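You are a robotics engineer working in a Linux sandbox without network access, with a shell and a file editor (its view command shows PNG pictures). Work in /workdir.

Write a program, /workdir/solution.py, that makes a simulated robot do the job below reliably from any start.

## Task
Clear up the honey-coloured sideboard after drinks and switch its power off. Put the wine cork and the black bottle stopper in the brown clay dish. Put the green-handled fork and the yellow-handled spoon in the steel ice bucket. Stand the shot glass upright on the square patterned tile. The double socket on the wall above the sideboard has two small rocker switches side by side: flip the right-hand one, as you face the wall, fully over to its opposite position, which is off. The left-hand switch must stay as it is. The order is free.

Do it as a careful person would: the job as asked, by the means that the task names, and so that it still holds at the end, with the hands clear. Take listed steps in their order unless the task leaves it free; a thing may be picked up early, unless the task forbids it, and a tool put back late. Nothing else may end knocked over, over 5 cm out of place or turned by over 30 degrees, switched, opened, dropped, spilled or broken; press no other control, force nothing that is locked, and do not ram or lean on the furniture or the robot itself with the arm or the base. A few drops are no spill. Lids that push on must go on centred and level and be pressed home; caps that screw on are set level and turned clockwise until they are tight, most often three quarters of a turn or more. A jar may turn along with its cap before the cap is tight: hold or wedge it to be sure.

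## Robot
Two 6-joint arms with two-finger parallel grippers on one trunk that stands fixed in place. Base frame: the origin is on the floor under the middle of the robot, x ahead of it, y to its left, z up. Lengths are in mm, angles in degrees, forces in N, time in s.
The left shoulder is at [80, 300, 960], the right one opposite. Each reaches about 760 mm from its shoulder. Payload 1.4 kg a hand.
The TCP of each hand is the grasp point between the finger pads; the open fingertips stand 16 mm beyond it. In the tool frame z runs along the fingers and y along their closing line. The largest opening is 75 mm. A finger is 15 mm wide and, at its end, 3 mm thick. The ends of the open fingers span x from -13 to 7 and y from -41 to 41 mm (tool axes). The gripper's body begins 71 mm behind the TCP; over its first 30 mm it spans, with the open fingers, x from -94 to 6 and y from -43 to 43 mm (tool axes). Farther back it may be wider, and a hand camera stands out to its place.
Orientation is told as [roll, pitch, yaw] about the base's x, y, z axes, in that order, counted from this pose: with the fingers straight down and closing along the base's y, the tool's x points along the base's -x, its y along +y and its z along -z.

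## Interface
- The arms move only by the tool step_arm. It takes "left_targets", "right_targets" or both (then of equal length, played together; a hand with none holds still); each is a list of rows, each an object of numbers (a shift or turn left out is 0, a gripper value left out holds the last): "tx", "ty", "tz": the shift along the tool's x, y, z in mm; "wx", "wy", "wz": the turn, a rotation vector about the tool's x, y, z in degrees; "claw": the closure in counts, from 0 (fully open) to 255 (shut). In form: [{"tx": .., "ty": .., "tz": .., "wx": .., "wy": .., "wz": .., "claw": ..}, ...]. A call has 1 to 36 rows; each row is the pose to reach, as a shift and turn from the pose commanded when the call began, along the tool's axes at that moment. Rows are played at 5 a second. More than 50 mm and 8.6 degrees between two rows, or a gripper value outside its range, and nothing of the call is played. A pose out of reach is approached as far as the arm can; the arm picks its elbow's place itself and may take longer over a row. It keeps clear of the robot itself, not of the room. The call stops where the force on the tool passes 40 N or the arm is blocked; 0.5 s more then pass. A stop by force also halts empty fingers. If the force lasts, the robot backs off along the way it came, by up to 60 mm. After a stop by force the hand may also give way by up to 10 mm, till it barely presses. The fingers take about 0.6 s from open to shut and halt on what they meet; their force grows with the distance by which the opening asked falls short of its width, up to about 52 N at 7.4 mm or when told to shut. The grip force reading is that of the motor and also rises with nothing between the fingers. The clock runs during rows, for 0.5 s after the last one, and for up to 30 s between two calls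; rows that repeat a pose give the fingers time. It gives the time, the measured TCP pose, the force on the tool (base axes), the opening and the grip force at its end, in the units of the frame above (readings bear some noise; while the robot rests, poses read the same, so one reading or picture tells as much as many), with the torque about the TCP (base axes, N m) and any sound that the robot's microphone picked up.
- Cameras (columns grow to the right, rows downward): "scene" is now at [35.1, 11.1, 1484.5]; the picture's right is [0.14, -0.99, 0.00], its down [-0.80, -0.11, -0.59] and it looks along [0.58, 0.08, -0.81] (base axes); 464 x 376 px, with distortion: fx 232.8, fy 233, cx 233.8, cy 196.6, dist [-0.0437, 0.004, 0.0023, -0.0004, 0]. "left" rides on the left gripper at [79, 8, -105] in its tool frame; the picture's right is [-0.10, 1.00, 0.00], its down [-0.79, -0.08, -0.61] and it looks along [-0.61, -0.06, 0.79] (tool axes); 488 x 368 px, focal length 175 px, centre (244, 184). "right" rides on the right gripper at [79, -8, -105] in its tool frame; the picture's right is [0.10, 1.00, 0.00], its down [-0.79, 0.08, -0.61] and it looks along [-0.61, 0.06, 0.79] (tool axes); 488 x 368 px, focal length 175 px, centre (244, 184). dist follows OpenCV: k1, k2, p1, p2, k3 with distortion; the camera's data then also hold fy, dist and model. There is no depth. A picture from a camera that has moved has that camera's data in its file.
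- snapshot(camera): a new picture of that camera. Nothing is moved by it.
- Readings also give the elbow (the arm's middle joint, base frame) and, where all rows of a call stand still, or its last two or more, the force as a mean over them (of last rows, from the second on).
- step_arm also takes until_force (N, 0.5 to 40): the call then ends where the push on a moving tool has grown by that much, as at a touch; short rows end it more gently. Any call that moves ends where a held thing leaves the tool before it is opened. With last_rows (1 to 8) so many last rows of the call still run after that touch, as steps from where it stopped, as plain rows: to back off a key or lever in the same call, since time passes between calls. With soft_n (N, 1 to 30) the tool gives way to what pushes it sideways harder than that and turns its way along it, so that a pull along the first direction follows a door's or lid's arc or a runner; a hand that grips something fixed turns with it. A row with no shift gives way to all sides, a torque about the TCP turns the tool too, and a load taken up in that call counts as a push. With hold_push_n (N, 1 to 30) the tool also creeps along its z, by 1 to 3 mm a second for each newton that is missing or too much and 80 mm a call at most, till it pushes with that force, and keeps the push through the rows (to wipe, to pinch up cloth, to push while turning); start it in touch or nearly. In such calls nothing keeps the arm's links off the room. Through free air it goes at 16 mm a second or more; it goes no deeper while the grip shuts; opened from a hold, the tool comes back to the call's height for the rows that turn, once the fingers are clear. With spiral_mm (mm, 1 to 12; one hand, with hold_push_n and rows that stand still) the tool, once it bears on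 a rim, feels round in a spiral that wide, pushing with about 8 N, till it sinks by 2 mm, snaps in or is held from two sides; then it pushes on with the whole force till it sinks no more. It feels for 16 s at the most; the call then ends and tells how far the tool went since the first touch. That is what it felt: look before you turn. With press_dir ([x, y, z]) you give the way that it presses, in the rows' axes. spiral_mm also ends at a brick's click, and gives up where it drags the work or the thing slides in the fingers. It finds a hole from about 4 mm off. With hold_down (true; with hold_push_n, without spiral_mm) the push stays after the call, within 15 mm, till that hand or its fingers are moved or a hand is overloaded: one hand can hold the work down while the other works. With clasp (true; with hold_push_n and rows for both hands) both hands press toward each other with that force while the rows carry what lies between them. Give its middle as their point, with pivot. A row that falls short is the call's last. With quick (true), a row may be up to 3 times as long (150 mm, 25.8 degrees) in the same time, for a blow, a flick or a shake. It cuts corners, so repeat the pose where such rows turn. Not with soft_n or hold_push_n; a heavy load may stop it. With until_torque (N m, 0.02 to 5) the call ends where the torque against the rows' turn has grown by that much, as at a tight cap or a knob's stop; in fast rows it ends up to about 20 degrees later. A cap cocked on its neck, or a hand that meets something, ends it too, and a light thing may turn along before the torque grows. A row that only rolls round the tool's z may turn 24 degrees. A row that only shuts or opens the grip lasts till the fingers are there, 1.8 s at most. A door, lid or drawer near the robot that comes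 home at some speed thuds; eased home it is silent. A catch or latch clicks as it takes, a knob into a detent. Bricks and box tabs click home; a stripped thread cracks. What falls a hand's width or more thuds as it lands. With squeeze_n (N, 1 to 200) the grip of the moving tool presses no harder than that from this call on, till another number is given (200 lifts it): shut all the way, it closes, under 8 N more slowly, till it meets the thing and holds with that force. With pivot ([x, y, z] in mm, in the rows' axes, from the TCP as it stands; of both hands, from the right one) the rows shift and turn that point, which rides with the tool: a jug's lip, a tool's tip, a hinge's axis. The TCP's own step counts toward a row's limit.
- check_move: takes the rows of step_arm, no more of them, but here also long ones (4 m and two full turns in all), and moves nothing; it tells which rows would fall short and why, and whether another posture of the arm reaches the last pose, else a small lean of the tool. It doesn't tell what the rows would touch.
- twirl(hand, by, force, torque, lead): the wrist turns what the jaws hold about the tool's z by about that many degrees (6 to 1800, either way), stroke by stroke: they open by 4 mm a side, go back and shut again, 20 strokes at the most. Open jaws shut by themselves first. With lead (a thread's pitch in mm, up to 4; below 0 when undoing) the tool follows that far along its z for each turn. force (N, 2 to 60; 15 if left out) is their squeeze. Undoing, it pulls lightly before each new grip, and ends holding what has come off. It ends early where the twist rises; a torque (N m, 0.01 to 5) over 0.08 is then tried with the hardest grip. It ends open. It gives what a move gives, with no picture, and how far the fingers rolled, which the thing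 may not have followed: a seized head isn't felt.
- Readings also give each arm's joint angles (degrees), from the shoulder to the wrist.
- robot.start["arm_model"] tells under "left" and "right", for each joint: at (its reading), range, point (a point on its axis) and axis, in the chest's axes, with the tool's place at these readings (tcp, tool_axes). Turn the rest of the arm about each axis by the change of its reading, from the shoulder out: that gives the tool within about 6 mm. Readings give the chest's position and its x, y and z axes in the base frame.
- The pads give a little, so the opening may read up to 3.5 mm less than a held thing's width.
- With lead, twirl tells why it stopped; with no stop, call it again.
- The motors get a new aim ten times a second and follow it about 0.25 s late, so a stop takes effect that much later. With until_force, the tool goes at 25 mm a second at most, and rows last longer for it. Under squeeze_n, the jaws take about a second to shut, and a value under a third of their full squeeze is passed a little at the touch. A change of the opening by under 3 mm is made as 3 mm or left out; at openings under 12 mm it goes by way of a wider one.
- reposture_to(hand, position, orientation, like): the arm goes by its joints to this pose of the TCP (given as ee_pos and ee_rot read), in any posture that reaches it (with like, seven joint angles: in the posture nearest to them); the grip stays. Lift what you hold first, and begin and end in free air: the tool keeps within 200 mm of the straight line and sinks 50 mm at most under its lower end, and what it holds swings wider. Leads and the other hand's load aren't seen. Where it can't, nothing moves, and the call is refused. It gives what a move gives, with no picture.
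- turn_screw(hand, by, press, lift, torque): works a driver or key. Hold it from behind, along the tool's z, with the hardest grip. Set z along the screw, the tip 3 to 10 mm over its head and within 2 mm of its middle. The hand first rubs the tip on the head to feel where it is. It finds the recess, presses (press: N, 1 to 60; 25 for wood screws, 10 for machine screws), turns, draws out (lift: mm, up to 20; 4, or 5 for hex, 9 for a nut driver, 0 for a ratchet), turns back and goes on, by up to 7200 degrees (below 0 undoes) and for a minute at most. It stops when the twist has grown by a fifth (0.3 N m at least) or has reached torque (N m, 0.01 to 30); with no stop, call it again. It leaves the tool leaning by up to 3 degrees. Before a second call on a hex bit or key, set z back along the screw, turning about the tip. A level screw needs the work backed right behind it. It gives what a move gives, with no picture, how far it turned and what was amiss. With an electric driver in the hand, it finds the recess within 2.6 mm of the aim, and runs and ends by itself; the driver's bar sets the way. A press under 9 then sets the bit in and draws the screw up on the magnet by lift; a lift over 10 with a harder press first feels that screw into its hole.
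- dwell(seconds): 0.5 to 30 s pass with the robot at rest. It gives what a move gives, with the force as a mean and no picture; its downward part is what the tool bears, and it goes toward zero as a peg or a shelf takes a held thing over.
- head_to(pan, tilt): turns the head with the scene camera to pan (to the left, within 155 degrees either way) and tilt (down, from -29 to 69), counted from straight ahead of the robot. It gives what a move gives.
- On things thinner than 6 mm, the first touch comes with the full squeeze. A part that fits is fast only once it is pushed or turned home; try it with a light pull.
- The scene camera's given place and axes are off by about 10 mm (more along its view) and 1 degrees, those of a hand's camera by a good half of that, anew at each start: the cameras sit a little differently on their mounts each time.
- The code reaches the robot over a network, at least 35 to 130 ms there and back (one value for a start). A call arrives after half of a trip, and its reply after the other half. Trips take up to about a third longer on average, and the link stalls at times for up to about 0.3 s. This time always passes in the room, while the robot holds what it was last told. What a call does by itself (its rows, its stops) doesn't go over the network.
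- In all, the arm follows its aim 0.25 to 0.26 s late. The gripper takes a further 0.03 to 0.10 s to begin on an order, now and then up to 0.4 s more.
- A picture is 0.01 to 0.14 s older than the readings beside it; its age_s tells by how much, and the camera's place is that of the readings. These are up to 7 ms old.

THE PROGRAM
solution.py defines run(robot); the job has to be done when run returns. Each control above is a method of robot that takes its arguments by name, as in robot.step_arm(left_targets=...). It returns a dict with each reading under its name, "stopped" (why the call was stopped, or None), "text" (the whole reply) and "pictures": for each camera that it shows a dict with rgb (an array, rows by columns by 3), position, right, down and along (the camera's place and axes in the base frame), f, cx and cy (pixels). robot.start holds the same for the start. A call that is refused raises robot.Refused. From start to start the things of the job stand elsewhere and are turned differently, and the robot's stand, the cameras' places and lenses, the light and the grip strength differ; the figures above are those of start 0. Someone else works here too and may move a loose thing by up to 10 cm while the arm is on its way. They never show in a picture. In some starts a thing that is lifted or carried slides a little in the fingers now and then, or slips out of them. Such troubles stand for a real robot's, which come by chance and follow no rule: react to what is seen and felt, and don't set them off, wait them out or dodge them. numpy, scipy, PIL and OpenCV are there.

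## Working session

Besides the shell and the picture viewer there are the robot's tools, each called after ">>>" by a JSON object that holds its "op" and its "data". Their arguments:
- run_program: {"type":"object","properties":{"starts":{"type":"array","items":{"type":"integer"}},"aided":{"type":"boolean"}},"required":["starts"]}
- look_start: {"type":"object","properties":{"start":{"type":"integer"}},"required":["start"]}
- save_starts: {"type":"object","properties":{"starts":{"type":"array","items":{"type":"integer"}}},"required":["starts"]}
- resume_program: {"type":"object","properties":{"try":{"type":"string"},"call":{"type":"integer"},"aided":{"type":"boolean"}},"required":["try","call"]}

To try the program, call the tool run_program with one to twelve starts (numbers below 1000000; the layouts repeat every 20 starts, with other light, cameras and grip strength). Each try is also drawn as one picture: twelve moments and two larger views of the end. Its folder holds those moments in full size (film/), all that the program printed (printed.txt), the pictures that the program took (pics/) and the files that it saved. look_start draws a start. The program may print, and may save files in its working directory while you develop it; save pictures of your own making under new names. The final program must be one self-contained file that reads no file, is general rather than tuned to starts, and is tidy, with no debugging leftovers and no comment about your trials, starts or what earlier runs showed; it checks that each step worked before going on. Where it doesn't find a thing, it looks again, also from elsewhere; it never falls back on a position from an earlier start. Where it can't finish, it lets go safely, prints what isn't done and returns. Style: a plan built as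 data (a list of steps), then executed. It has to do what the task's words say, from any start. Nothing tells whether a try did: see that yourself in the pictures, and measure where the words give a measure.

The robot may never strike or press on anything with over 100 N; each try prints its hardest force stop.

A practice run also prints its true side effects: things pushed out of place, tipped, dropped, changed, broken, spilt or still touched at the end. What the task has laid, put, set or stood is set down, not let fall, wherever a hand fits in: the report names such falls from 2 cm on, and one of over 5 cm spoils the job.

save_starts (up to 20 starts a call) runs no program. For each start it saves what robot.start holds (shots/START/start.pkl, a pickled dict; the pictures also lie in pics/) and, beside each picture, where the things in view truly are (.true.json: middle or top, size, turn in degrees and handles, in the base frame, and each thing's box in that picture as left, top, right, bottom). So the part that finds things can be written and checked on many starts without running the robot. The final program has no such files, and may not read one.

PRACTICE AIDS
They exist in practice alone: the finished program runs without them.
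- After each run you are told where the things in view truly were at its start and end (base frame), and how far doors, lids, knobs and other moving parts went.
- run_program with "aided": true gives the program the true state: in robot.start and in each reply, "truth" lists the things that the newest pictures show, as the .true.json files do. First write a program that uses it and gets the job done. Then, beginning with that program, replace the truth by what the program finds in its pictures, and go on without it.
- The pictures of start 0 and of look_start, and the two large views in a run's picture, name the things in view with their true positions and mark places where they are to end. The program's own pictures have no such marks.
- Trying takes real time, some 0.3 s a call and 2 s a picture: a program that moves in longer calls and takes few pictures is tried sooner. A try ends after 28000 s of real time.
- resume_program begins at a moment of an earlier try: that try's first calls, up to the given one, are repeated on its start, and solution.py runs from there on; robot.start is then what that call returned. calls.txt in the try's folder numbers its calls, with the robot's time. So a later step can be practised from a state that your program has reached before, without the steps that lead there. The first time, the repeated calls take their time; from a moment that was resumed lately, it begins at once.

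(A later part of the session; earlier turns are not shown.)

```bash
cd /workdir && cat src/10_base.py src/20_kin.py src/25_things.py
```

```text
"""Clear the sideboard and switch off the right-hand socket switch.

The green mat is the reference for everything: the head camera and both arms are calibrated on its edges.
Things are found with the head camera, measured again with a hand camera just before they are touched, and
each step is checked by sight and by the grip. Lengths are in mm, angles in degrees.
"""
import copy
from dataclasses import dataclass, replace

import cv2
import numpy as np
from scipy import ndimage
from scipy.optimize import least_squares
from scipy.spatial import cKDTree
from scipy.spatial.transform import Rotation

TOP = 763.0                              # height of the mat's surface
MAT_DEPTH, MAT_LENGTH = 348.0, 1190.0
UP = np.array([0.0, 0.0, 1.0])
FINGERS_DOWN = np.diag([-1.0, 1.0, -1.0])
FULL_OPEN = 75.0
MAT_COLOUR = np.array([168.0, 176.0, 155.0])   # every picture is balanced so that the mat has this colour


class Setback(Exception):
    """A step did not work out; it may be tried again after a fresh look."""


# ---------------------------------------------------------------- geometry

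def turn(vector):
    return Rotation.from_rotvec(vector, degrees=True).as_matrix()


def turn_vector(matrix):
    return Rotation.from_matrix(matrix).as_rotvec(degrees=True)


def about(axis, angles):
    """Rotation matrices about the x, y or z axis (0, 1, 2)."""
    angles = np.radians(angles)
    i, j = (axis + 1) % 3, (axis + 2) % 3
    matrix = np.zeros(np.shape(angles) + (3, 3))
    matrix[..., axis, axis] = 1
    matrix[..., i, i] = matrix[..., j, j] = np.cos(angles)
    matrix[..., j, i] = np.sin(angles)
    matrix[..., i, j] = -np.sin(angles)
    return matrix


def pose(position, axes=np.eye(3)):
    position = np.asarray(position, float)
    result = np.zeros(np.broadcast_shapes(position.shape[:-1], axes.shape[:-2]) + (4, 4))
    result[..., :3, :3], result[..., :3, 3], result[..., 3, 3] = axes, position, 1
    return result


def inverse(poses):
    axes = np.swapaxes(poses[..., :3, :3], -1, -2)
    return pose(-(axes @ poses[..., :3, 3:])[..., 0], axes)


def carry(poses, points):
    """The points (n by 3) as seen from outside each of the poses."""
    return np.asarray(points, float) @ np.swapaxes(poses[..., :3, :3], -1, -2) + poses[..., None, :3, 3]


def shifted(poses, shift):
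    return pose(poses[..., :3, 3] + shift, poses[..., :3, :3])


def unit(vectors):
    return vectors / np.maximum(np.linalg.norm(vectors, axis=-1, keepdims=True), 1e-9)


def heading(angles):
    angles = np.radians(angles)
    return np.stack([np.cos(angles), np.sin(angles), np.zeros_like(angles)], -1)


def bearing(vectors):
    return np.degrees(np.arctan2(vectors[..., 1], vectors[..., 0]))


def wrap(angles):
    return (angles + 180) % 360 - 180


def combinations(*values):
    """Every combination of the values, as one flat array for each of them."""
    return [grid.ravel().astype(float) for grid in np.meshgrid(*values, indexing='ij')]


def box(xs, ys, zs):
    return np.column_stack(combinations(xs, ys, zs))


def squared_up(axes):
    left, _, right = np.linalg.svd(axes)
    return left @ right


def sample(image, pixels):
    """The image's values at the pixels (..., 2), interpolated."""
    if image.ndim == 3:
        return np.stack([sample(image[..., c], pixels) for c in range(image.shape[2])], -1)
    return ndimage.map_coordinates(image, [pixels[..., 1], pixels[..., 0]], order=1, mode='nearest')


# ---------------------------------------------------------------- cameras

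class View:
    """One picture, with the pose of its camera as stated and as corrected."""

    def __init__(self, picture):
        self.rgb = picture['rgb'].astype(np.float32)
        axes = np.column_stack([picture['right'], picture['down'], picture['along']])
        self.stated = self.pose = pose(picture['position'], squared_up(axes))
        self.focal = np.array([picture['f'], picture.get('fy', picture['f'])], float)
        self.centre = np.array([picture['cx'], picture['cy']], float) - 0.5
        self.distortion = np.array(picture.get('dist', np.zeros(5)), float)
        self.hidden = np.zeros(self.rgb.shape[:2], bool)

    @property
    def eye(self):
        return self.pose[:3, 3]

    def project(self, points):
        local = (np.asarray(points, float) - self.eye) @ self.pose[:3, :3]
        depth = np.maximum(local[..., 2], 1.0)
        x, y = local[..., 0] / depth, local[..., 1] / depth
        if self.distortion.any():
            k1, k2, p1, p2, k3 = self.distortion
            r = np.minimum(x * x + y * y, 3.0)
            gain = 1 + r * (k1 + r * (k2 + r * k3))
            x, y = (x * gain + 2 * p1 * x * y + p2 * (r + 2 * x * x),
                    y * gain + 2 * p2 * x * y + p1 * (r + 2 * y * y))
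        return np.stack([x, y], -1) * self.focal + self.centre

    def rays(self, pixels):
        """Unit rays through the pixels, in the camera's own axes."""
        flat = (np.asarray(pixels, float).reshape(-1, 1, 2) - self.centre) / self.focal
        flat = cv2.undistortPoints(flat, np.eye(3), self.distortion)[:, 0]
        return unit(np.column_stack([flat, np.ones(len(flat))]))

    def on_plane(self, pixels, point, normal=UP):
        rays = self.rays(pixels) @ self.pose[:3, :3].T
        return self.eye + rays * ((point - self.eye) @ normal / (rays @ normal))[:, None]

    def shows(self, pixels):
        """Which of the pixels lie in the picture and are not covered by the robot."""
        height, width = self.hidden.shape
        u, v = np.moveaxis(np.rint(np.clip(pixels, -1, 2000)).astype(int), -1, 0)
        inside = (u >= 1) & (v >= 1) & (u < width - 1) & (v < height - 1)
        return inside & ~self.hidden[np.clip(v, 0, height - 1), np.clip(u, 0, width - 1)]


class Mat:
    """The mat. Its frame lies at its front right corner, x toward the wall and y along it."""

    def __init__(self, corner, yaw):
        self.frame = pose([corner[0], corner[1], TOP], about(2, yaw))
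        self.inward, self.along = self.frame[:3, 0], self.frame[:3, 1]
        self.edge_points = carry(self.frame, [[0, 0, 0], [MAT_DEPTH, 0, 0], [0, 0, 0]])
        self.edge_ways = np.array([self.along, self.along, self.inward])
        self.edge_outsides = np.array([-self.inward, self.inward, -self.along])

    def point(self, x, y, z=0.0):
        return np.stack(np.broadcast_arrays(x, y, z), -1) @ self.frame[:3, :3].T + self.frame[:3, 3]

    def local(self, points):
        return (np.asarray(points, float) - self.frame[:3, 3]) @ self.frame[:3, :3]

    def border_distance(self, points):
        """How far inside the mat's outline the points lie."""
        x, y, _ = np.moveaxis(self.local(points), -1, 0)
        return np.minimum(np.minimum(x, MAT_DEPTH - x), np.minimum(y, MAT_LENGTH - y))

    def edge_planes(self, edges, cameras):
        """Normals of the planes through each camera and edge, in the camera's axes."""
        normals = unit(np.cross(self.edge_points[edges] - cameras[..., :3, 3], self.edge_ways[edges]))
        return (normals[..., None, :] @ cameras[..., :3, :3])[..., 0, :]

    def sight_edges(self, view, tolerance):
        """Finds the mat's edges near where they are expected; gives (edge, ray) twice for each one seen."""
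        pixels, outward = border_pixels(view)
        if len(pixels) < 20:
            return []
        rays = view.rays(pixels)
        across = unit(np.cross(rays, view.rays(pixels + outward[:, ::-1] * [-1, 1])))
        across *= np.sign(np.sum(across * view.rays(pixels + outward), 1))[:, None]
        chance, sightings = np.random.default_rng(0), []
        for edge in range(3):
            plane = self.edge_planes(edge, view.pose)
            plane *= np.sign(plane @ (self.edge_outsides[edge] @ view.pose[:3, :3]))
            near = rays[(np.abs(rays @ plane) < np.radians(tolerance)) & (across @ plane > 0.93)]
            if len(near) < 25:
                continue
            trials = np.cross(*near[chance.integers(len(near), size=(2, 300))])
            trials = unit(trials[np.linalg.norm(trials, axis=1) > 0.05])
            trials = trials[np.abs(trials @ plane) > np.cos(np.radians(tolerance + 1))]
            if not len(trials):
                continue
            fitting = np.abs(trials @ near.T) < 0.004
            line = near[fitting[fitting.sum(1).argmax()]]
            if len(line) >= 25:
                middle = line.mean(0)
                _, spread, ways = np.linalg.svd(line - middle, full_matrices=False)
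                half = ways[0] * spread[0] / np.sqrt(len(line))
                sightings += [(edge, middle + half), (edge, middle - half)]
        return sightings


def tints(rgb):
    """Brightness, red over green and green over blue, as logarithms that are zero for the mat."""
    red, green, blue = np.moveaxis(np.log((np.maximum(rgb, 0) + 4) / (MAT_COLOUR + 4)), -1, 0)
    return np.stack([(red + green + blue) / 3, red - green, green - blue], -1)


def looks_like_mat(rgb):
    return (np.abs(tints(rgb)) < [0.7, 0.075, 0.14]).all(-1)


class ColourBalance:
    """Gives the mat the same colour in all pictures of one camera, whose cast stays while its exposure varies."""

    def __init__(self):
        self.history = []

    def apply(self, view, points):
        """The mat is the least red wide area among the points."""
        pixels = view.project(points)
        colours = sample(cv2.GaussianBlur(view.rgb, (0, 0), 1.5), pixels[view.shows(pixels)])
        colours = colours[(colours.min(1) > 60) & (colours.max(1) < 250)]
        if len(colours) >= 60:
            hues = tints(colours)[:, 1:]
            low, high = np.percentile(hues[:, 0], [8, 25])
            hue = np.median(hues[(hues[:, 0] >= low) & (hues[:, 0] <= high)], 0)
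            alike = (np.abs(hues - hue) < [0.05, 0.09]).all(1)
            if alike.sum() >= 40:
                self.history.append(np.log(MAT_COLOUR / np.median(colours[alike], 0)))
        if self.history:
            usual = np.median(self.history, 0)
            view.rgb *= np.exp(self.history[-1] if np.ptp(self.history[-1] - usual) < 0.07 else usual)


def border_pixels(view):
    """Pixels where the mat's colour turns into that of wood, with the direction toward the wood."""
    smooth = cv2.GaussianBlur(view.rgb, (0, 0), 0.8)
    warmth = smooth[..., 0] - smooth[..., 1] / 2 - smooth[..., 2] / 2
    slope = np.dstack([cv2.Sobel(warmth, cv2.CV_32F, 1, 0), cv2.Sobel(warmth, cv2.CV_32F, 0, 1)]) / 8
    strength = np.linalg.norm(slope, axis=2)
    v, u = np.nonzero(strength > 5)
    pixels, outward = np.column_stack([u, v]).astype(float), unit(slope[v, u])
    before, here, after = sample(strength, pixels - outward), strength[v, u], sample(strength, pixels + outward)
    keep = ((here >= before) & (here > after) & (tints(sample(smooth, pixels + 2.5 * outward))[:, 1] > 0.17)
            & looks_like_mat(sample(smooth, pixels - 3 * outward))
            & looks_like_mat(sample(smooth, pixels - 6 * outward)))
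    peak = 0.5 * (before - after) / np.minimum(before - 2 * here + after, -1e-6)
    return (pixels + peak[:, None] * outward)[keep], outward[keep]


def find_fingertips(views, expected):
    """The pixels of both open fingertips: the ends of the dark shape that stays put in all the views."""
    zoom = 4
    steady = np.median([view.rgb.max(2) for view in views], axis=0).astype(np.float32)
    tips = []
    for u, v in np.rint(expected).astype(int):
        left, top = u - 35, v - 35
        patch = cv2.resize(steady[top:v + 45, left:u + 35], None, fx=zoom, fy=zoom, interpolation=cv2.INTER_CUBIC)
        level = (np.percentile(patch[50 * zoom:], 10) + np.median(patch[:45 * zoom])) / 2
        labels, _ = ndimage.label(patch < level)
        roots = labels[-1][labels[-1] > 0]
        if not len(roots):
            return None
        finger = labels == np.bincount(roots).argmax()
        row = np.nonzero(finger.any(1))[0][0]
        columns = np.nonzero(finger[min(row + 2 * zoom, len(finger) - 1)])[0]
        if row == 0 or len(columns) > 10 * zoom:
            return None
        tips.append([left + (columns.mean() + 0.5) / zoom - 0.5, top + row / zoom - 0.5])
    return np.array(tips)


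def densest(values, width):
    """How many of the values lie in the fullest stretch of this width, and the middle of that."""
    values = np.sort(np.r_[values, 0])
    counts = np.searchsorted(values, values + width) - np.arange(len(values))
    return counts.max(), values[counts.argmax()] + width / 2


def find_mat(view):
    """The mat as the head camera sees it, or None: two long edges at the right distance, and its right end."""
    pixels, outward = border_pixels(view)
    if len(pixels) < 100:
        return None
    points = view.on_plane(pixels, TOP * UP)
    ways = view.on_plane(pixels + outward, TOP * UP) - points
    fits = []
    for yaw in np.arange(-30, 30.1, 0.5):
        (x, y, _), (backward, leftward, _) = (points @ about(2, yaw)).T, (ways @ about(2, yaw)).T
        count, front = densest(x - MAT_DEPTH * (backward > 0), 12)
        end = densest(y[(leftward < 0) & (x > front + 20) & (x < front + MAT_DEPTH - 20)], 12)[1]
        fits.append((count, *about(2, yaw)[:2, :2] @ [front, end], yaw))
    guess = np.array(max(fits)[1:])
    for tolerance in (4, 2):
        sightings = Mat(guess[:2], guess[2]).sight_edges(view, tolerance)
        if len(sightings) < 6:
            return None
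        edges, rays = (np.array(column) for column in zip(*sightings))
        guess = least_squares(lambda g: np.sum(Mat(g[:2], g[2]).edge_planes(edges, view.pose) * rays, 1) * 500, guess).x
    return Mat(guess[:2], guess[2])


def head_correction(views, mat):
    """How the head camera truly sits on its mount, from the mat's edges in the views."""
    spread = np.array([10, 10, 14, 1, 1, 1])
    sightings = [(view.stated, edge, ray) for view in views for edge, ray in mat.sight_edges(view, 3)]
    if not sightings:
        return np.eye(4)
    stated, edges, rays = (np.array(column) for column in zip(*sightings))

    def correction(scaled):
        return pose((scaled * spread)[:3], turn((scaled * spread)[3:]))

    def misfit(scaled):
        return np.r_[np.sum(mat.edge_planes(edges, stated @ correction(scaled)) * rays, 1) / 0.0007, scaled]

    return correction(least_squares(misfit, np.zeros(6), loss='soft_l1', f_scale=2).x)


# ---------------------------------------------------------------- the arm's model

class Linkage:
    """Kinematics of one arm, with the errors of its readings as learnt from its camera.

    Joint values are, in this order: swing, shoulder, elbow, wrist pitch, wrist yaw and roll.
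    """

    JOINTS = [0, 1, 3, 4, 5, 6]
    SIGHTED_TIPS = np.array([[6.0, -39.3, 15.5], [6.0, 39.3, 15.5]])
    FLEX = np.array([0, 0.06, 0.04, 0.29, 0.1, 0])        # degrees per N m
    BASE_SAG = np.array([0, -0.76, 0])
    # Expected sizes of the errors: joint zeros, base shift, base turn, camera shift, camera turn.
    SPREAD = np.array([0.3, 0.3, 0.3, 3, 2.5, 3.5, 20, 15, 3, 0.25, 0.25, 0.8, 4, 4, 10, 0.5, 0.5, 0.5])

    def __init__(self, start, side):
        model = start['arm_model'][side]
        chest = pose(start['chest position'], squared_up(np.array(start['chest axes']).T))
        points = carry(chest, model['point'])[self.JOINTS]
        axes = unit(np.array(model['axis'])[self.JOINTS] @ chest[:3, :3].T)
        tool = chest @ pose(model['tcp'], squared_up(np.array(model['tool_axes']).T))
        wrist = points[5] + axes[5] * ((points[4] - points[5]) @ axes[5])
        self.shoulder = np.array([points[0, 0], points[0, 1], points[1, 2]])
        self.offset = np.linalg.norm(points[1] - self.shoulder)
        self.upper, self.fore, self.link = np.linalg.norm(np.diff([*points[1:4], wrist], axis=0), axis=1)
        self.wrist_in_tool = carry(inverse(tool), [wrist])[0]
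        now = self.nominal_joints(tool)
        frames = about(2, now[0])
        signs = np.sign(np.sum(axes * [UP, *[frames[:, 1]] * 3, frames[:, 0], tool[:3, 2]], 1))
        ends = now[:, None] + signs[:, None] * (np.array(model['range']) - np.c_[model['at']])[self.JOINTS]
        self.low, self.high = ends.min(1), ends.max(1)
        self.stated_mount = inverse(tool) @ View(start['pictures'][side]).stated
        self.errors = np.zeros(len(self.SPREAD))
        self.sightings, self.tips = [], None

    def nominal_joints(self, tools):
        """Joint values for tool poses by the maker's model; NaN where the arm is too short."""
        wrist = tools[..., :3, 3] + tools[..., :3, :3] @ self.wrist_in_tool - self.shoulder
        swing = bearing(wrist)
        axes = about(2, -swing) @ tools[..., :3, :3]
        lean = np.arctan2(axes[..., 0, 2], -axes[..., 2, 2])
        yaw = np.degrees(np.arcsin(np.clip(axes[..., 1, 2], -1, 1)))
        out = np.hypot(wrist[..., 0], wrist[..., 1]) - self.offset - self.link * np.sin(lean)
        rise = wrist[..., 2] + self.link * np.cos(lean)
        cosine = (out ** 2 + rise ** 2 - self.upper ** 2 - self.fore ** 2) / (2 * self.upper * self.fore)
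        elbow = np.arccos(np.where(np.abs(cosine) <= 1, cosine, np.nan))
        shoulder = np.arctan2(out, rise) - np.arctan2(self.fore * np.sin(elbow), self.upper + self.fore * cosine)
        rest = FINGERS_DOWN @ about(0, -yaw) @ about(1, np.degrees(lean)) @ axes
        pitches = np.degrees([shoulder, elbow, np.pi - lean - shoulder - elbow])
        return np.stack([swing, *pitches, yaw, bearing(rest[..., 0])], -1)

    def skeleton(self, joints):
        """Shoulder, elbow and wrist pitch joint (..., 3, 3), and the tool pose, by the maker's model."""
        swing = about(2, joints[..., 0])
        pitches = np.radians(np.cumsum(joints[..., 1:4], -1))
        links = np.stack([np.sin(pitches), 0 * pitches, np.cos(pitches)], -1)
        links = links * [[self.upper], [self.fore], [self.link]]
        flat = np.cumsum(np.concatenate([0 * links[..., :1, :] + [self.offset, 0, 0], links], -2), -2)
        points = flat @ np.swapaxes(swing, -1, -2) + self.shoulder
        axes = (swing @ about(1, np.degrees(pitches[..., 2]) - 180) @ about(0, joints[..., 4])
                @ FINGERS_DOWN @ about(2, joints[..., 5]))
        return points[..., :3, :], pose(points[..., 3, :] - axes @ self.wrist_in_tool, axes)

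    def nominal_tool(self, joints):
        return self.skeleton(joints)[1]

    @staticmethod
    def gravity(joints):
        """Rough torque of the arm's own weight on each joint, in N m."""
        upper, fore, hand = np.moveaxis(np.radians(np.cumsum(joints[..., 1:4], -1)), -1, 0)
        yaw = np.radians(joints[..., 4])
        wrist = (0.9 + 0.6 * np.cos(yaw)) * np.sin(hand) + 0.18 * np.cos(hand)
        elbow = wrist + 5.1 * np.sin(fore)
        side = 0.6 * np.sin(yaw) * np.cos(hand)
        return np.stack([0 * yaw, elbow + 8.2 * np.sin(upper), elbow, wrist, side, 0 * yaw], -1)

    def sag(self, joints):
        """How far the links hang beyond their motors."""
        return self.gravity(joints) * self.FLEX

    def base(self, errors):
        return pose(self.shoulder + errors[6:9], turn(errors[9:12] + self.BASE_SAG)) @ pose(-self.shoulder)

    def mount(self, errors=None):
        errors = self.errors if errors is None else errors
        return self.stated_mount @ pose(errors[12:15], turn(errors[15:18]))

    def tool(self, joints, errors=None):
        """Where the tool truly is when the motors stand at these values."""
        errors = self.errors if errors is None else errors
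        return self.base(errors) @ self.nominal_tool(joints + errors[:6] + self.sag(joints))

    def bones(self, joints):
        return carry(self.base(self.errors), self.skeleton(joints + self.errors[:6] + self.sag(joints))[0])

    def joints(self, tools):
        """Motor values that truly bring the tool to these poses; NaN where there are none."""
        wanted = self.nominal_joints(inverse(self.base(self.errors)) @ tools) - self.errors[:6]
        return wanted - self.sag(wanted)

    def slack(self, joints):
        """How many degrees the tightest joint is from its end; negative where out of reach."""
        return np.nan_to_num(np.minimum(joints - self.low, self.high - joints).min(-1), nan=-90.0)

    def place_view(self, view):
        view.pose = self.tool(view.joints) @ self.mount()

    def learn(self, mat):
        """Fits the errors to all sightings of the mat's edges and of the fingertips."""
        if not self.sightings:
            return
        joints, edges, rays = (np.array(column) for column in zip(*self.sightings))

        def misfit(scaled):
            errors = scaled * self.SPREAD
            mount = self.mount(errors)
            parts = [np.sum(mat.edge_planes(edges, self.tool(joints, errors) @ mount) * rays, 1) / 0.002]
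            if self.tips is not None:
                parts.append((unit(carry(inverse(mount), self.SIGHTED_TIPS)) - self.tips).ravel() / 0.001)
            return np.concatenate(parts)

        scaled = self.errors / self.SPREAD
        for softness in (30, 6, 1.5):
            for _ in range(3):
                weights = 1 / np.sqrt(1 + (misfit(scaled) / softness) ** 2)
                weights[len(edges):] = 1
                scaled = least_squares(lambda x: np.r_[misfit(x) * weights, x], scaled, max_nfev=3).x
        self.errors = scaled * self.SPREAD
        return np.abs(misfit(scaled))


# ---------------------------------------------------------------- the things

class Kind:
    """The shape of a thing, as rings along its own z axis: place, half width and, if flat, half thickness.

    tilts are the angles of that axis from the vertical at which the thing can rest, the usual one first.
    The fingers take it at one of the grip_places along the axis, at best the first, grip_depth beyond the TCP.
    """

    def __init__(self, name, rings, tilts=(0,), grip_places=(0,), grip_depth=0, square=False):
        self.name, self.tilts, self.grip_places, self.grip_depth = name, tilts, grip_places, grip_depth
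        self.square, self.flat = square, len(rings[0]) == 3
        self.places, self.half_widths, half_thicknesses = np.array([(r[0], r[1], r[-1]) for r in rings], float).T
        outline = heading(np.arange(0, 360, 3.75))
        if square:
            outline /= np.abs(outline).max(1, keepdims=True)
        self.rings = outline * np.c_[half_thicknesses, self.half_widths, self.places][:, None]
        self.rings[..., 2] = self.places[:, None]
        skin = np.concatenate([np.linspace(a, b, int(np.abs(b - a).max() / 3) + 2).reshape(-1, 3)
                               for a, b in zip(self.rings, self.rings[1:])])
        self.surface = skin[np.unique(np.rint(skin / 3), axis=0, return_index=True)[1]]
        self.corners = self.rings[:, ::8].reshape(-1, 3)
        self.grip_width = 2 * np.interp(grip_places[0], self.places, self.half_widths)

    def resting(self, spots, axes):
        """Poses with these axes in which the thing stands on the spots."""
        lowest = (axes[..., 2, :] @ self.corners.T).min(-1)
        return pose(spots - lowest[..., None] * UP, axes)


CORK = Kind('wine cork', [(-22, 0), (-22, 6), (-10, 11), (10, 11), (22, 6), (22, 0)], (90, 0), (0,), 7)
STOPPER = Kind('bottle stopper', [(-20, 0), (-20, 14), (-16, 17), (-10, 17), (-6, 10), (20, 8), (20, 0)],
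               (0, 106), (10,), 7)
FORK = Kind('fork', [(-70, 5, 3), (-66, 7, 4.5), (14, 6.5, 4.5), (15, 3, 1.5), (34, 3, 1.5), (44, 11, 2), (70, 11, 2)],
            (90,), (-54, -62, -36, -16, 4), 11)
SPOON = Kind('spoon', [(-65, 5, 3), (-61, 7, 4.5), (13, 6.5, 4.5), (14, 3, 1.5), (29, 3, 1.5), (38, 12, 4),
                       (48, 14, 4.5), (58, 11, 4), (65, 3, 1.5)], (90,), (-50, -57, -34, -15, 4), 11)
GLASS = Kind('shot glass', [(-27.5, 0), (-27.5, 17), (27.5, 22)], (0, 85, 180), (5,), 2)
DISH = Kind('clay dish', [(0, 58), (31, 70), (33, 67), (5, 52)])
BUCKET = Kind('ice bucket', [(0, 40), (88, 52), (96, 70), (104, 54), (118, 57)])
TILE = Kind('tile', [(0, 45), (8, 45), (8, 0)], square=True)
KINDS = [DISH, BUCKET, TILE, STOPPER, FORK, SPOON, CORK, GLASS]
FLOORS = {DISH: 6.0, BUCKET: 3.0, TILE: 8.0}       # height of the surface that takes other things


@dataclass(frozen=True)
class Thing:
    kind: Kind
    pose: np.ndarray
    exact: bool = False              # whether it was measured from close by

    @property
    def position(self):
        return self.pose[:3, 3]

    @property
    def axis(self):
        return self.pose[:3, 2]

    @property
    def standing(self):
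        return abs(self.axis[2]) > 0.7

    def distance(self, other):
        """How far the ends of its axis lie from those of the other."""
        ends = [[0, 0, self.kind.places.min()], [0, 0, self.kind.places.max()]]
        own, others = carry(self.pose, ends), carry(other.pose, ends)
        return min(np.linalg.norm(own - others[::way], axis=1).max() for way in (1, -1)[:1 + (self.kind is CORK)])


# ---------------------------------------------------------------- free space

FINGER = np.array([[16, -4, 3], [0, -15, 6], [-25, -42, 16], [-60, -85, 29], [-71, -94, 29]])   # z, back edge, thickness


def hand_balls(opening):
    """The hand as balls (x, y, z, radius) in the tool frame, with more margin the farther from the fingertips."""
    balls = []
    for z in (14.5, 10, 5, -1, -9, -20, -34, -52):
        back, thickness = (np.interp(-z, -FINGER[:, 0], column) for column in FINGER.T[1:])
        balls += [(x, side * (opening + thickness) / 2, z, thickness / 2 + (14.5 - z) / 15)
                  for x in np.linspace(back + thickness / 2, 6.5 - thickness / 2, 4) for side in (-1, 1)]
    balls += [(x, y, -86, 25) for x in (-79, -56, -32, -9) for y in (-28, 0, 28)]
    balls += [(-44, 0, -125, 45), (-44, 0, -166, 48), (79, 0, -105, 28), (50, 0, -122, 20), (20, 0, -138, 20)]
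    return np.array(balls)


def placed_balls(poses, balls):
    centres = carry(poses, balls[:, :3])
    return np.concatenate([centres, np.broadcast_to(balls[:, 3:], centres.shape[:-1] + (1,))], -1)


def thing_balls(kind):
    """A thing as balls in its own frame."""
    places = np.linspace(kind.places.min() + 4, kind.places.max() - 4, 16 if kind.flat else 5)
    radii = np.maximum(np.interp(places, kind.places, kind.half_widths) - 4, 0)
    ways = heading(np.arange(90, 450, 180 if kind.flat else 45))
    return np.array([(x * radius, y * radius, z, 4) for z, radius in zip(places, radii) for x, y, _ in ways])


class Space:
    """What the arm has to keep clear of: the things, other objects on the mat, the sideboard and the wall."""

    FAR = 60.0

    def __init__(self, mat, wall, things, clutter):
        self.mat, self.wall = mat, wall
        self.points = cKDTree(np.concatenate([np.zeros((0, 3)), *clutter, *[carry(t.pose, t.kind.surface) for t in things]]))

    def gap_to_things(self, balls):
        distances = self.points.query(balls[..., :3], distance_upper_bound=self.FAR + 40)[0]
        return np.minimum((distances - balls[..., 3]).min(-1), self.FAR)

    def gap_to_room(self, balls):
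        x, _, z = np.moveaxis(self.mat.local(balls[..., :3]), -1, 0)
        return (np.minimum(z, self.wall - x) - balls[..., 3]).min(-1)
```

```bash
cd /workdir && cat src/30_see.py src/35_socket.py
```

```text
# ---------------------------------------------------------------- finding the things

CLUTTER_HEIGHT = 260.0


def ramp(values, zero, one):
    return np.clip((values - zero) / (one - zero), 0, 1)


def likeness(colour, shade, red, yellow):
    """How much pixels with these tints look like the colour, from 0 to 1."""
    dull = ramp(np.abs(red), 0.5, 0.3) * ramp(np.abs(yellow), 0.55, 0.35)
    if colour == 'clay':
        return ramp(red, 0.2, 0.42) * ramp(red - 0.75 * yellow, 0.05, 0.18) * ramp(shade, -0.15, -0.45)
    if colour == 'black':
        return ramp(shade, -0.55, -1.15) * dull
    if colour == 'mirror':
        glare = ramp(shade, 0.1, 0.3) * ramp(red + yellow, 0.05, -0.05)
        return ndimage.grey_closing(np.maximum(ramp(shade, -0.2, -0.9) * dull, 0.7 * glare), 3)
    if colour == 'cork':
        tan = ramp(red, 0.06, 0.16) * ramp(yellow, 0.04, 0.14) * ramp(red + yellow, 0.8, 0.6) * ramp(shade, -1.4, -1)
        return ndimage.grey_opening(tan, 3)
    if colour == 'green':
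        return ramp(red, -0.08, -0.3)
    if colour == 'yellow':
        return ramp(yellow - 1.5 * red, 0.04, 0.18) * ramp(yellow, 0.2, 0.5) * ramp(red, -0.05, 0.08)
    if colour == 'steel':
        return ramp(np.hypot(shade / 3, np.hypot(red, np.minimum(yellow, 0))), 0.03, 0.09) * dull
    if colour == 'glaze':
        return ramp(red - 0.3 * yellow, 0.025, 0.07) * ramp(red + yellow, 0.45, 0.25) * ramp(shade, -1.2, -0.8)
    if colour == 'blue':
        return ramp(shade + yellow, -0.2, -0.55) * dull
    if colour == 'clear':
        return ramp(shade, -0.7, -0.1)
    return ramp(shade, -0.05, -0.6)


def drum(low, high, low_radius, high_radius):
    ring = heading(np.arange(0, 360, 15.0))
    return np.r_[ring * low_radius + low * UP, ring * high_radius + high * UP]


def solid(kind, first, last):
    return kind.rings[first:last + 1, ::4].reshape(-1, 3)


# For each kind: the score it must reach, and its marks as colour, weight and the convex solids that have the colour.
LOOKS = {
    DISH: (0.4, [('clay', 1, [solid(DISH, 0, 2)])]),
    BUCKET: (0.3, [('mirror', 0.5, [drum(120, 121, 59, 59)]), ('edge', 0.5, [drum(120, 121, 59, 59)])]),
    TILE: (0.35, [('glaze', 0.7, [solid(TILE, 0, 1)]), ('blue', 0.3, [drum(8, 8, 15, 15)])]),
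    STOPPER: (0.4, [('black', 1, [solid(STOPPER, 1, 4), solid(STOPPER, 4, 5)])]),
    FORK: (0.35, [('green', 0.75, [solid(FORK, 0, 2)]), ('steel', 0.25, [solid(FORK, 2, 4), solid(FORK, 4, 6)])]),
    SPOON: (0.35, [('yellow', 0.75, [solid(SPOON, 0, 2)]), ('steel', 0.25, [solid(SPOON, 2, 4), solid(SPOON, 4, 8)])]),
    CORK: (0.4, [('cork', 1, [solid(CORK, 1, 4)])]),
    GLASS: (0.23, [('dark', 0.7, [drum(-18, 27.5, 18, 22)]), ('clear', 0.3, [drum(-5, 12, 10, 10)])]),
}


def main_mark(kind):
    points = np.concatenate(LOOKS[kind][1][0][2])
    return (points.min(0) + points.max(0)) / 2


def body(thing):
    """The thing as convex solids."""
    if thing.kind is BUCKET:
        return [carry(thing.pose, drum(0, 117, 40, 58))]
    return [carry(thing.pose, points) for _, _, solids in LOOKS[thing.kind][1] for points in solids]


def turned(thing, angle):
    """The thing turned about the vertical through its main mark."""
    mark = carry(thing.pose, [main_mark(thing.kind)])[0]
    return Thing(thing.kind, pose(mark, about(2, angle)) @ pose(-mark) @ thing.pose)


def outline(view, solids):
    """Points round the silhouette of the solids, and for each the outward direction in the picture."""
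    hulls = [points[cv2.convexHull(view.project(points).astype(np.float32), returnPoints=False)[:, 0]] for points in solids]
    polygons = [view.project(hull) for hull in hulls]
    lengths = [np.r_[0, np.cumsum(np.linalg.norm(np.roll(p, -1, 0) - p, axis=1))] for p in polygons]
    spacing, points, ways = sum(length[-1] for length in lengths) / 48 + 1e-6, [], []
    for hull, length, polygon in zip(hulls, lengths, polygons):
        places = np.arange(spacing / 2, length[-1], spacing)
        on, before, after = (np.column_stack([np.interp(places + shift * spacing, length[:-1], column, period=length[-1])
                                              for column in hull.T]) for shift in (0, -0.3, 0.3))
        free = [all(other is polygon or cv2.pointPolygonTest(other.astype(np.float32), pixel, True) < -0.5
                    for other in polygons) for pixel in view.project(on).tolist()]
        points.append(on[free])
        ways.append(unit(view.project(after) - view.project(before))[free][:, ::-1] * [1, -1])
    return np.concatenate(points), np.concatenate(ways)


def silhouette(view, solids, margin=0):
    """The pixels that the convex solids cover."""
    mask = np.zeros(view.hidden.shape, np.uint8)
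    for points in solids:
        pixels = view.project(points[(points - view.eye) @ view.pose[:3, 2] > 0])
        if len(pixels):
            cv2.fillConvexPoly(mask, cv2.convexHull(np.rint(np.clip(pixels, -3000, 3000)).astype(np.int32)), 1)
    return cv2.dilate(mask, np.ones((2 * margin + 1,) * 2, np.uint8)) > 0


def hide_hand(view, tool, opening, load):
    solids = [box([-94, 6], [-50, 50], [-160, -60])]
    for side in (-1, 1):
        cuts = [box([back, 7], side * (opening / 2 + np.array([0, thickness])), [z]) for z, back, thickness in FINGER]
        solids += [np.r_[near, far] for near, far in zip(cuts, cuts[1:])]
    if load:
        solids += body(load)
    view.hidden |= silhouette(view, [carry(tool, points) for points in solids], 3)


def hide_arm(view, bones, tool):
    joints = np.r_[bones, carry(tool, [[-44, 0, -160]])][:, None] + box(*[[-40, 40]] * 3)
    camera = carry(tool, np.r_[box([66, 92], [-20, 20], [-120, -90]), [[-15, 0, -150]]])
    view.hidden |= silhouette(view, [camera, *np.concatenate([joints[:-1], joints[1:]], 1)], 6)


def leaning_poses(kind):
    """The poses in which a piece of cutlery can lean in the bucket, head down."""
    around, across = combinations(np.arange(0, 360, 7.5), np.arange(120, 241, 15))
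    heads, spans = 32 * heading(around + across), 32 * heading(around + across) - 49 * heading(around)
    axes = about(2, bearing(spans)) @ about(1, 180 - np.degrees(np.arcsin(np.hypot(*spans.T[:2]) / np.ptp(kind.places))))
    return pose(heads + FLOORS[BUCKET] * UP - axes[..., 2] * kind.places.max(), axes)


def floor_under(position, kind, things):
    """The height on which a thing at this position rests."""
    for holder, radius in ((DISH, 55), (TILE, 45)):
        if kind not in FLOORS and holder in things and np.linalg.norm((things[holder].position - position)[:2]) < radius:
            return TOP + FLOORS[holder]
    return TOP


class Sight:
    """Finds things in one view by how well their outlines part their own colours from the surroundings."""

    CELL = 4.0

    def __init__(self, view, mat, mirages=()):
        self.view, self.mat, self.mirages, self.maps, self.clear = view, mat, mirages, {}, ~view.hidden
        smooth = cv2.GaussianBlur(view.rgb, (0, 0), 0.7)
        self.tints = np.moveaxis(tints(smooth), -1, 0)
        bare, size = looks_like_mat(smooth) & self.clear, int(100 * view.focal[0] / max(view.eye[2] - TOP, 150))
        lighting, cover = (ndimage.uniform_filter(part, size) for part in (self.tints[0] * bare, 1.0 * bare))
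        self.tints[0] -= lighting / (cover + 0.05)
        self.cells = mat.point(*np.meshgrid(np.arange(-30, MAT_DEPTH + 60, self.CELL),
                                            np.arange(-120, MAT_LENGTH, self.CELL), indexing='ij'))

    def map(self, colour):
        if colour not in self.maps:
            self.maps[colour] = cv2.GaussianBlur(likeness(colour, *self.tints).astype(np.float32), (0, 0), 0.6)
        return self.maps[colour]

    def scores(self, thing, shifts, blur):
        """For each shift of the thing: the evidence along its outline, and the share of that which is in view."""
        view, evidence, share = self.view, 0, 0
        reach = max(1.4, blur * view.focal[0] / np.linalg.norm(thing.position - view.eye))
        for colour, weight, solids in LOOKS[thing.kind][1]:
            points, outward = outline(view, [carry(thing.pose, points) for points in solids])
            if not len(points):
                continue
            pixels, step = view.project(points + shifts[:, None]), reach * outward
            if colour == 'edge':
                across, along = (np.abs(sample(self.tints[0], pixels + way) - sample(self.tints[0], pixels - way))
                                 for way in (step, step[:, ::-1] * [1, -1]))
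                signs = (across - along) / (across + along + 0.2)
            else:
                signs = sample(self.map(colour), pixels - step) - sample(self.map(colour), pixels + step)
            shown = view.shows(pixels - step) & view.shows(pixels + step)
            evidence, share = evidence + weight * (signs * shown).mean(1), share + weight * shown.mean(1)
        return evidence + 0 * shifts[:, 0], share + 0 * shifts[:, 0]

    def best_near(self, things, span, step, blur):
        """The best of the things, each tried at shifts up to the span: score, share in view and thing."""
        shifts = box(*[np.arange(-span, span + 0.01, step)] * 2, [0])
        best = (-np.inf,)
        for thing in things:
            evidence, share = self.scores(thing, shifts, blur)
            i = evidence.argmax()
            if evidence[i] > best[0]:
                best = evidence[i], share[i], Thing(thing.kind, shifted(thing.pose, shifts[i]))
        return best[0] / max(best[1], 0.1), best[1], best[2]

    def refine(self, thing, span=15):
        for span, step, blur, angle in ((span, 3, 3.5, 6), (3, 1, 1.5, 2), (1, 0.5, 0, 0.7)):
            angles = [0] if thing.standing and not thing.kind.square else angle * np.arange(-2, 3)
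            score, share, thing = self.best_near([turned(thing, angle) for angle in angles], span, step, blur)
        return score, share, thing

    def likely_spots(self, kind):
        """The few points where the kind's main colour stands out most."""
        height = carry(kind.resting(np.zeros(3), about(1, kind.tilts[0])), [main_mark(kind)])[0, 2]
        pixels = self.view.project(self.cells + height * UP)
        shown = self.view.shows(pixels)
        flat = sample(self.map(LOOKS[kind][1][0][0]), pixels) * shown
        size = (0.5 * kind.half_widths.max() + 3) / self.CELL
        peaks = ndimage.gaussian_filter(flat, size) - ndimage.gaussian_filter(flat, 2.2 * size)
        peaks = (peaks * (peaks == ndimage.maximum_filter(peaks, 9)) * shown * self.plausibility(self.cells)).ravel()
        order = np.argsort(-peaks)[:6]
        return self.cells.reshape(-1, 3)[order[peaks[order] > max(0.03, 0.25 * peaks.max())]] + height * UP

    def plausibility(self, points):
        """Sightings count less off the mat and out of the arms' reach."""
        reach = np.hypot(points[..., 0], np.maximum(np.abs(points[..., 1]) - 300, 0))
        return (0.5 + 0.5 * ramp(self.mat.border_distance(points), -15, 5)) * (0.5 + 0.5 * ramp(reach, 800, 750))

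    def fits_at(self, kind, spot, things):
        """For each way in which the kind can rest, its best fit near the spot: score, share in view and thing."""
        floor = floor_under(spot, kind, things)
        for tilt in kind.tilts:
            yaws = np.arange(0, 90, 15) if kind.square else [0] if tilt % 180 == 0 else np.arange(0, 360, 15)
            axes = about(2, np.array(yaws, float)) @ about(1, tilt)
            poses = kind.resting((spot - axes @ main_mark(kind)) * [1, 1, 0] + floor * UP, axes)
            rough = self.best_near([Thing(kind, p) for p in poses], 16, 4, 3.5)[2]
            for angle in (0, 180)[:1 + kind.flat]:
                score, share, thing = self.refine(turned(rough, angle), 6)
                yield score * (1 if tilt == kind.tilts[0] else 0.8) * self.plausibility(thing.position), share, thing

    def find(self, kind, things):
        """The best fit of the kind anywhere in the view, or None; the place where it was last seen is favoured."""
        spots, fits, last = list(self.likely_spots(kind)), [], things.get(kind)
        if last and self.share(last) > 0.3:
            mark = carry(last.pose, [main_mark(kind)])[0]
            spots = [mark] + [spot for spot in spots if np.linalg.norm(spot - mark) > 10]
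        for spot in spots:
            for score, share, thing in self.fits_at(kind, spot, things):
                if last and thing.distance(last) < 10:
                    score *= 1.25
                refuted = any(other.kind is kind and thing.distance(other) < 15 for other in self.mirages)
                if score >= LOOKS[kind][0] and share > 0.45 and not refuted and not clashes(thing, things):
                    fits.append((score * min(share, 0.8), thing))
        return max(fits, key=lambda fit: fit[0])[1] if fits else None

    def follow(self, thing):
        """The thing measured anew close to where it is thought to be, or None."""
        if self.share(thing) > 0.3:
            score, share, thing = self.refine(thing)
            return thing if score >= 0.85 * LOOKS[thing.kind][0] and share > 0.4 else None

    def share(self, thing):
        return self.scores(thing, np.zeros((1, 3)), 0)[1][0]

    def shows_well(self, thing):
        """Whether the view is a close one from well above the thing."""
        way = self.view.eye - carry(thing.pose, [main_mark(thing.kind)])[0]
        return np.linalg.norm(way) < 400 and unit(way)[2] > 0.48 and self.share(thing) > 0.7

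    def measure(self, things, sought=(), followed=()):
        """The things that this view shows: the sought kinds anywhere, the others near where they were."""
        seen = {}
        for kind in KINDS:
            known = things | seen
            if kind is GLASS and DISH in known:
                self.view.hidden |= silhouette(self.view, body(known[DISH]), 1)
            thing = None
            if kind in sought:
                thing = self.find(kind, known)
            elif kind in things and (kind in followed or self.shows_well(things[kind])):
                thing = self.follow(things[kind])
            if thing:
                seen[kind] = thing
            if kind not in (DISH, TILE) and (thing or (kind in things and kind not in sought)):
                self.view.hidden |= silhouette(self.view, body(thing or things[kind]))
        return seen

    def cutlery_in(self, bucket):
        """The pieces of cutlery whose handles show in the bucket's opening, each in the pose that covers it best."""
        view, pieces = self.view, {}
        opening = silhouette(view, [carry(bucket.pose, drum(116, 117, 50, 50))]) & self.clear
        pixel_area = (np.linalg.norm(bucket.position + 117 * UP - view.eye) / view.focal[0]) ** 2
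        for kind in (FORK, SPOON):
            handle = self.map(LOOKS[kind][1][0][0])
            if (handle[opening] > 0.6).sum() * pixel_area > 120:
                poses = shifted(leaning_poses(kind), bucket.position)
                pixels = view.project(carry(poses, box([0], [-4, 0, 4], np.arange(kind.places.min() + 2, 12, 4))))
                pieces[kind] = Thing(kind, poses[sample((handle - 0.3) * opening, pixels).sum(1).argmax()])
        return pieces

    def find_clutter(self, things):
        """Columns of points over each group of large objects on the mat that are not among the things."""
        pixels = self.view.project(self.cells)
        shade, red, yellow = (sample(tint, pixels) for tint in self.tints)
        explained = silhouette(self.view, [carry(thing.pose, thing.kind.corners) for thing in things.values()])
        counted = self.view.shows(pixels) & (self.mat.border_distance(self.cells) > 4) & ~sample(explained, pixels)
        foreign = counted & ((shade > 0.25) | (shade < -0.7) | (np.abs(red) > 0.075) | (np.abs(yellow) > 0.14))
        area, filled = (ndimage.uniform_filter(1.0 * mask, 19) for mask in (counted, foreign))
        large = foreign & ndimage.maximum_filter((area > 0.65) & (filled > 0.8 * area), 23)
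        labels, count = ndimage.label(ndimage.maximum_filter(large, 21))
        groups = []
        for label in range(1, count + 1):
            hull = cv2.convexHull(np.argwhere(large & (labels == label))[:, ::-1].astype(np.int32))
            base = self.cells[::3, ::3][cv2.fillConvexPoly(np.zeros(labels.shape), hull, 1)[::3, ::3] > 0]
            groups.append(np.concatenate([base + height * UP for height in np.linspace(0, CLUTTER_HEIGHT, 11)]))
        return groups


def clashes(thing, things):
    """Whether the thing would be where the bucket stands, or one holder in another."""
    return any(np.linalg.norm((other.position - thing.position)[:2]) < (85 if thing.kind in FLOORS else 45)
               for kind, other in things.items()
               if kind is not thing.kind and (kind is BUCKET or (kind in FLOORS and thing.kind in FLOORS)))


# ---------------------------------------------------------------- finding the socket

# Parts of the socket in the mat's axes, counted from the point midway between the pivots of its rockers.
PLATE_MIDDLE, PLATE_SIZE = np.array([8, 0, -28]), np.array([144, 93])
PIN_HOLES = np.array([(4.5, y, -37.3) for y in (-42.4, -23.4, 23.4, 42.4)])
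RIGHT_ROCKER = np.array([-4.0, -15, 0])


def find_socket(view, mat):
    """Roughly where the socket is, or None: the patch of its size on the wall that is bluer than all round it."""
    step = 3.0
    blueness = -tints(view.rgb)[..., 1:].sum(-1).astype(np.float32)
    plate = cv2.GaussianBlur(np.pad(np.ones(np.rint(PLATE_SIZE[::-1] / step).astype(int), np.float32), 7), (0, 0), 1.5)
    fits = []
    for wall in MAT_DEPTH + np.arange(20, 200, 10):
        cells = mat.point(wall, *np.meshgrid(np.arange(-500, MAT_LENGTH, step), np.arange(120, 520, step)))
        pixels = view.project(cells)
        flat = cv2.GaussianBlur(sample(blueness, pixels) - 2 * ~view.shows(pixels), (0, 0), 1).astype(np.float32)
        _, score, _, (u, v) = cv2.minMaxLoc(cv2.matchTemplate(flat, plate, cv2.TM_CCOEFF_NORMED))
        fits.append((score, cells[v:v + plate.shape[0], u:u + plate.shape[1]].mean((0, 1))))
    score, middle = max(fits, key=lambda fit: fit[0])
    return middle - mat.frame[:3, :3] @ PLATE_MIDDLE if score > 0.8 else None


def find_pin_holes(view, mat, near):
    """Exactly where the socket is, or None, from its four pin holes in a close view."""
    shade = tints(view.rgb)[..., 0].astype(np.float32)
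    dark = cv2.GaussianBlur(shade, (0, 0), 4) - cv2.GaussianBlur(shade, (0, 0), 1)
    holes = PIN_HOLES @ mat.frame[:3, :3].T
    trials = near + box(np.arange(-60, 61, 3), *[np.arange(-45, 46, 1.5)] * 2)
    scores = sample(dark * ~view.hidden, view.project(trials[:, None] + holes)).min(1)
    if scores.max() < 0.1:
        return None
    guess = trials[scores.argmax()]
    pixels = view.project(guess + holes)
    for _ in range(3):
        windows = pixels[:, None] + box(*[np.arange(-3, 3.1, 0.5)] * 2, [0])[:, :2]
        weights = np.maximum(sample(dark, windows), 0)[..., None] ** 2
        pixels = (windows * weights).sum(1) / weights.sum(1)
    fit = least_squares(lambda socket: (view.project(socket + holes) - pixels).ravel(), guess)
    return fit.x if np.abs(fit.fun).max() < 1.5 else None


def raised_half(view, mat, socket):
    """1 if the upper half of the right-hand rocker stands out, else -1; told from below by its shaded underside."""
    depths = np.arange(-8, 7, 0.1)
    points = box(depths, RIGHT_ROCKER[1] + np.arange(-4, 5), [-11]) @ mat.frame[:3, :3].T + socket
    profile = np.log(sample(view.rgb[..., 2], view.project(points)).reshape(len(depths), -1).mean(1) + 4)
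    return 1 if depths[ndimage.gaussian_filter1d(profile, 6, order=1).argmin()] > 0.9 else -1
```

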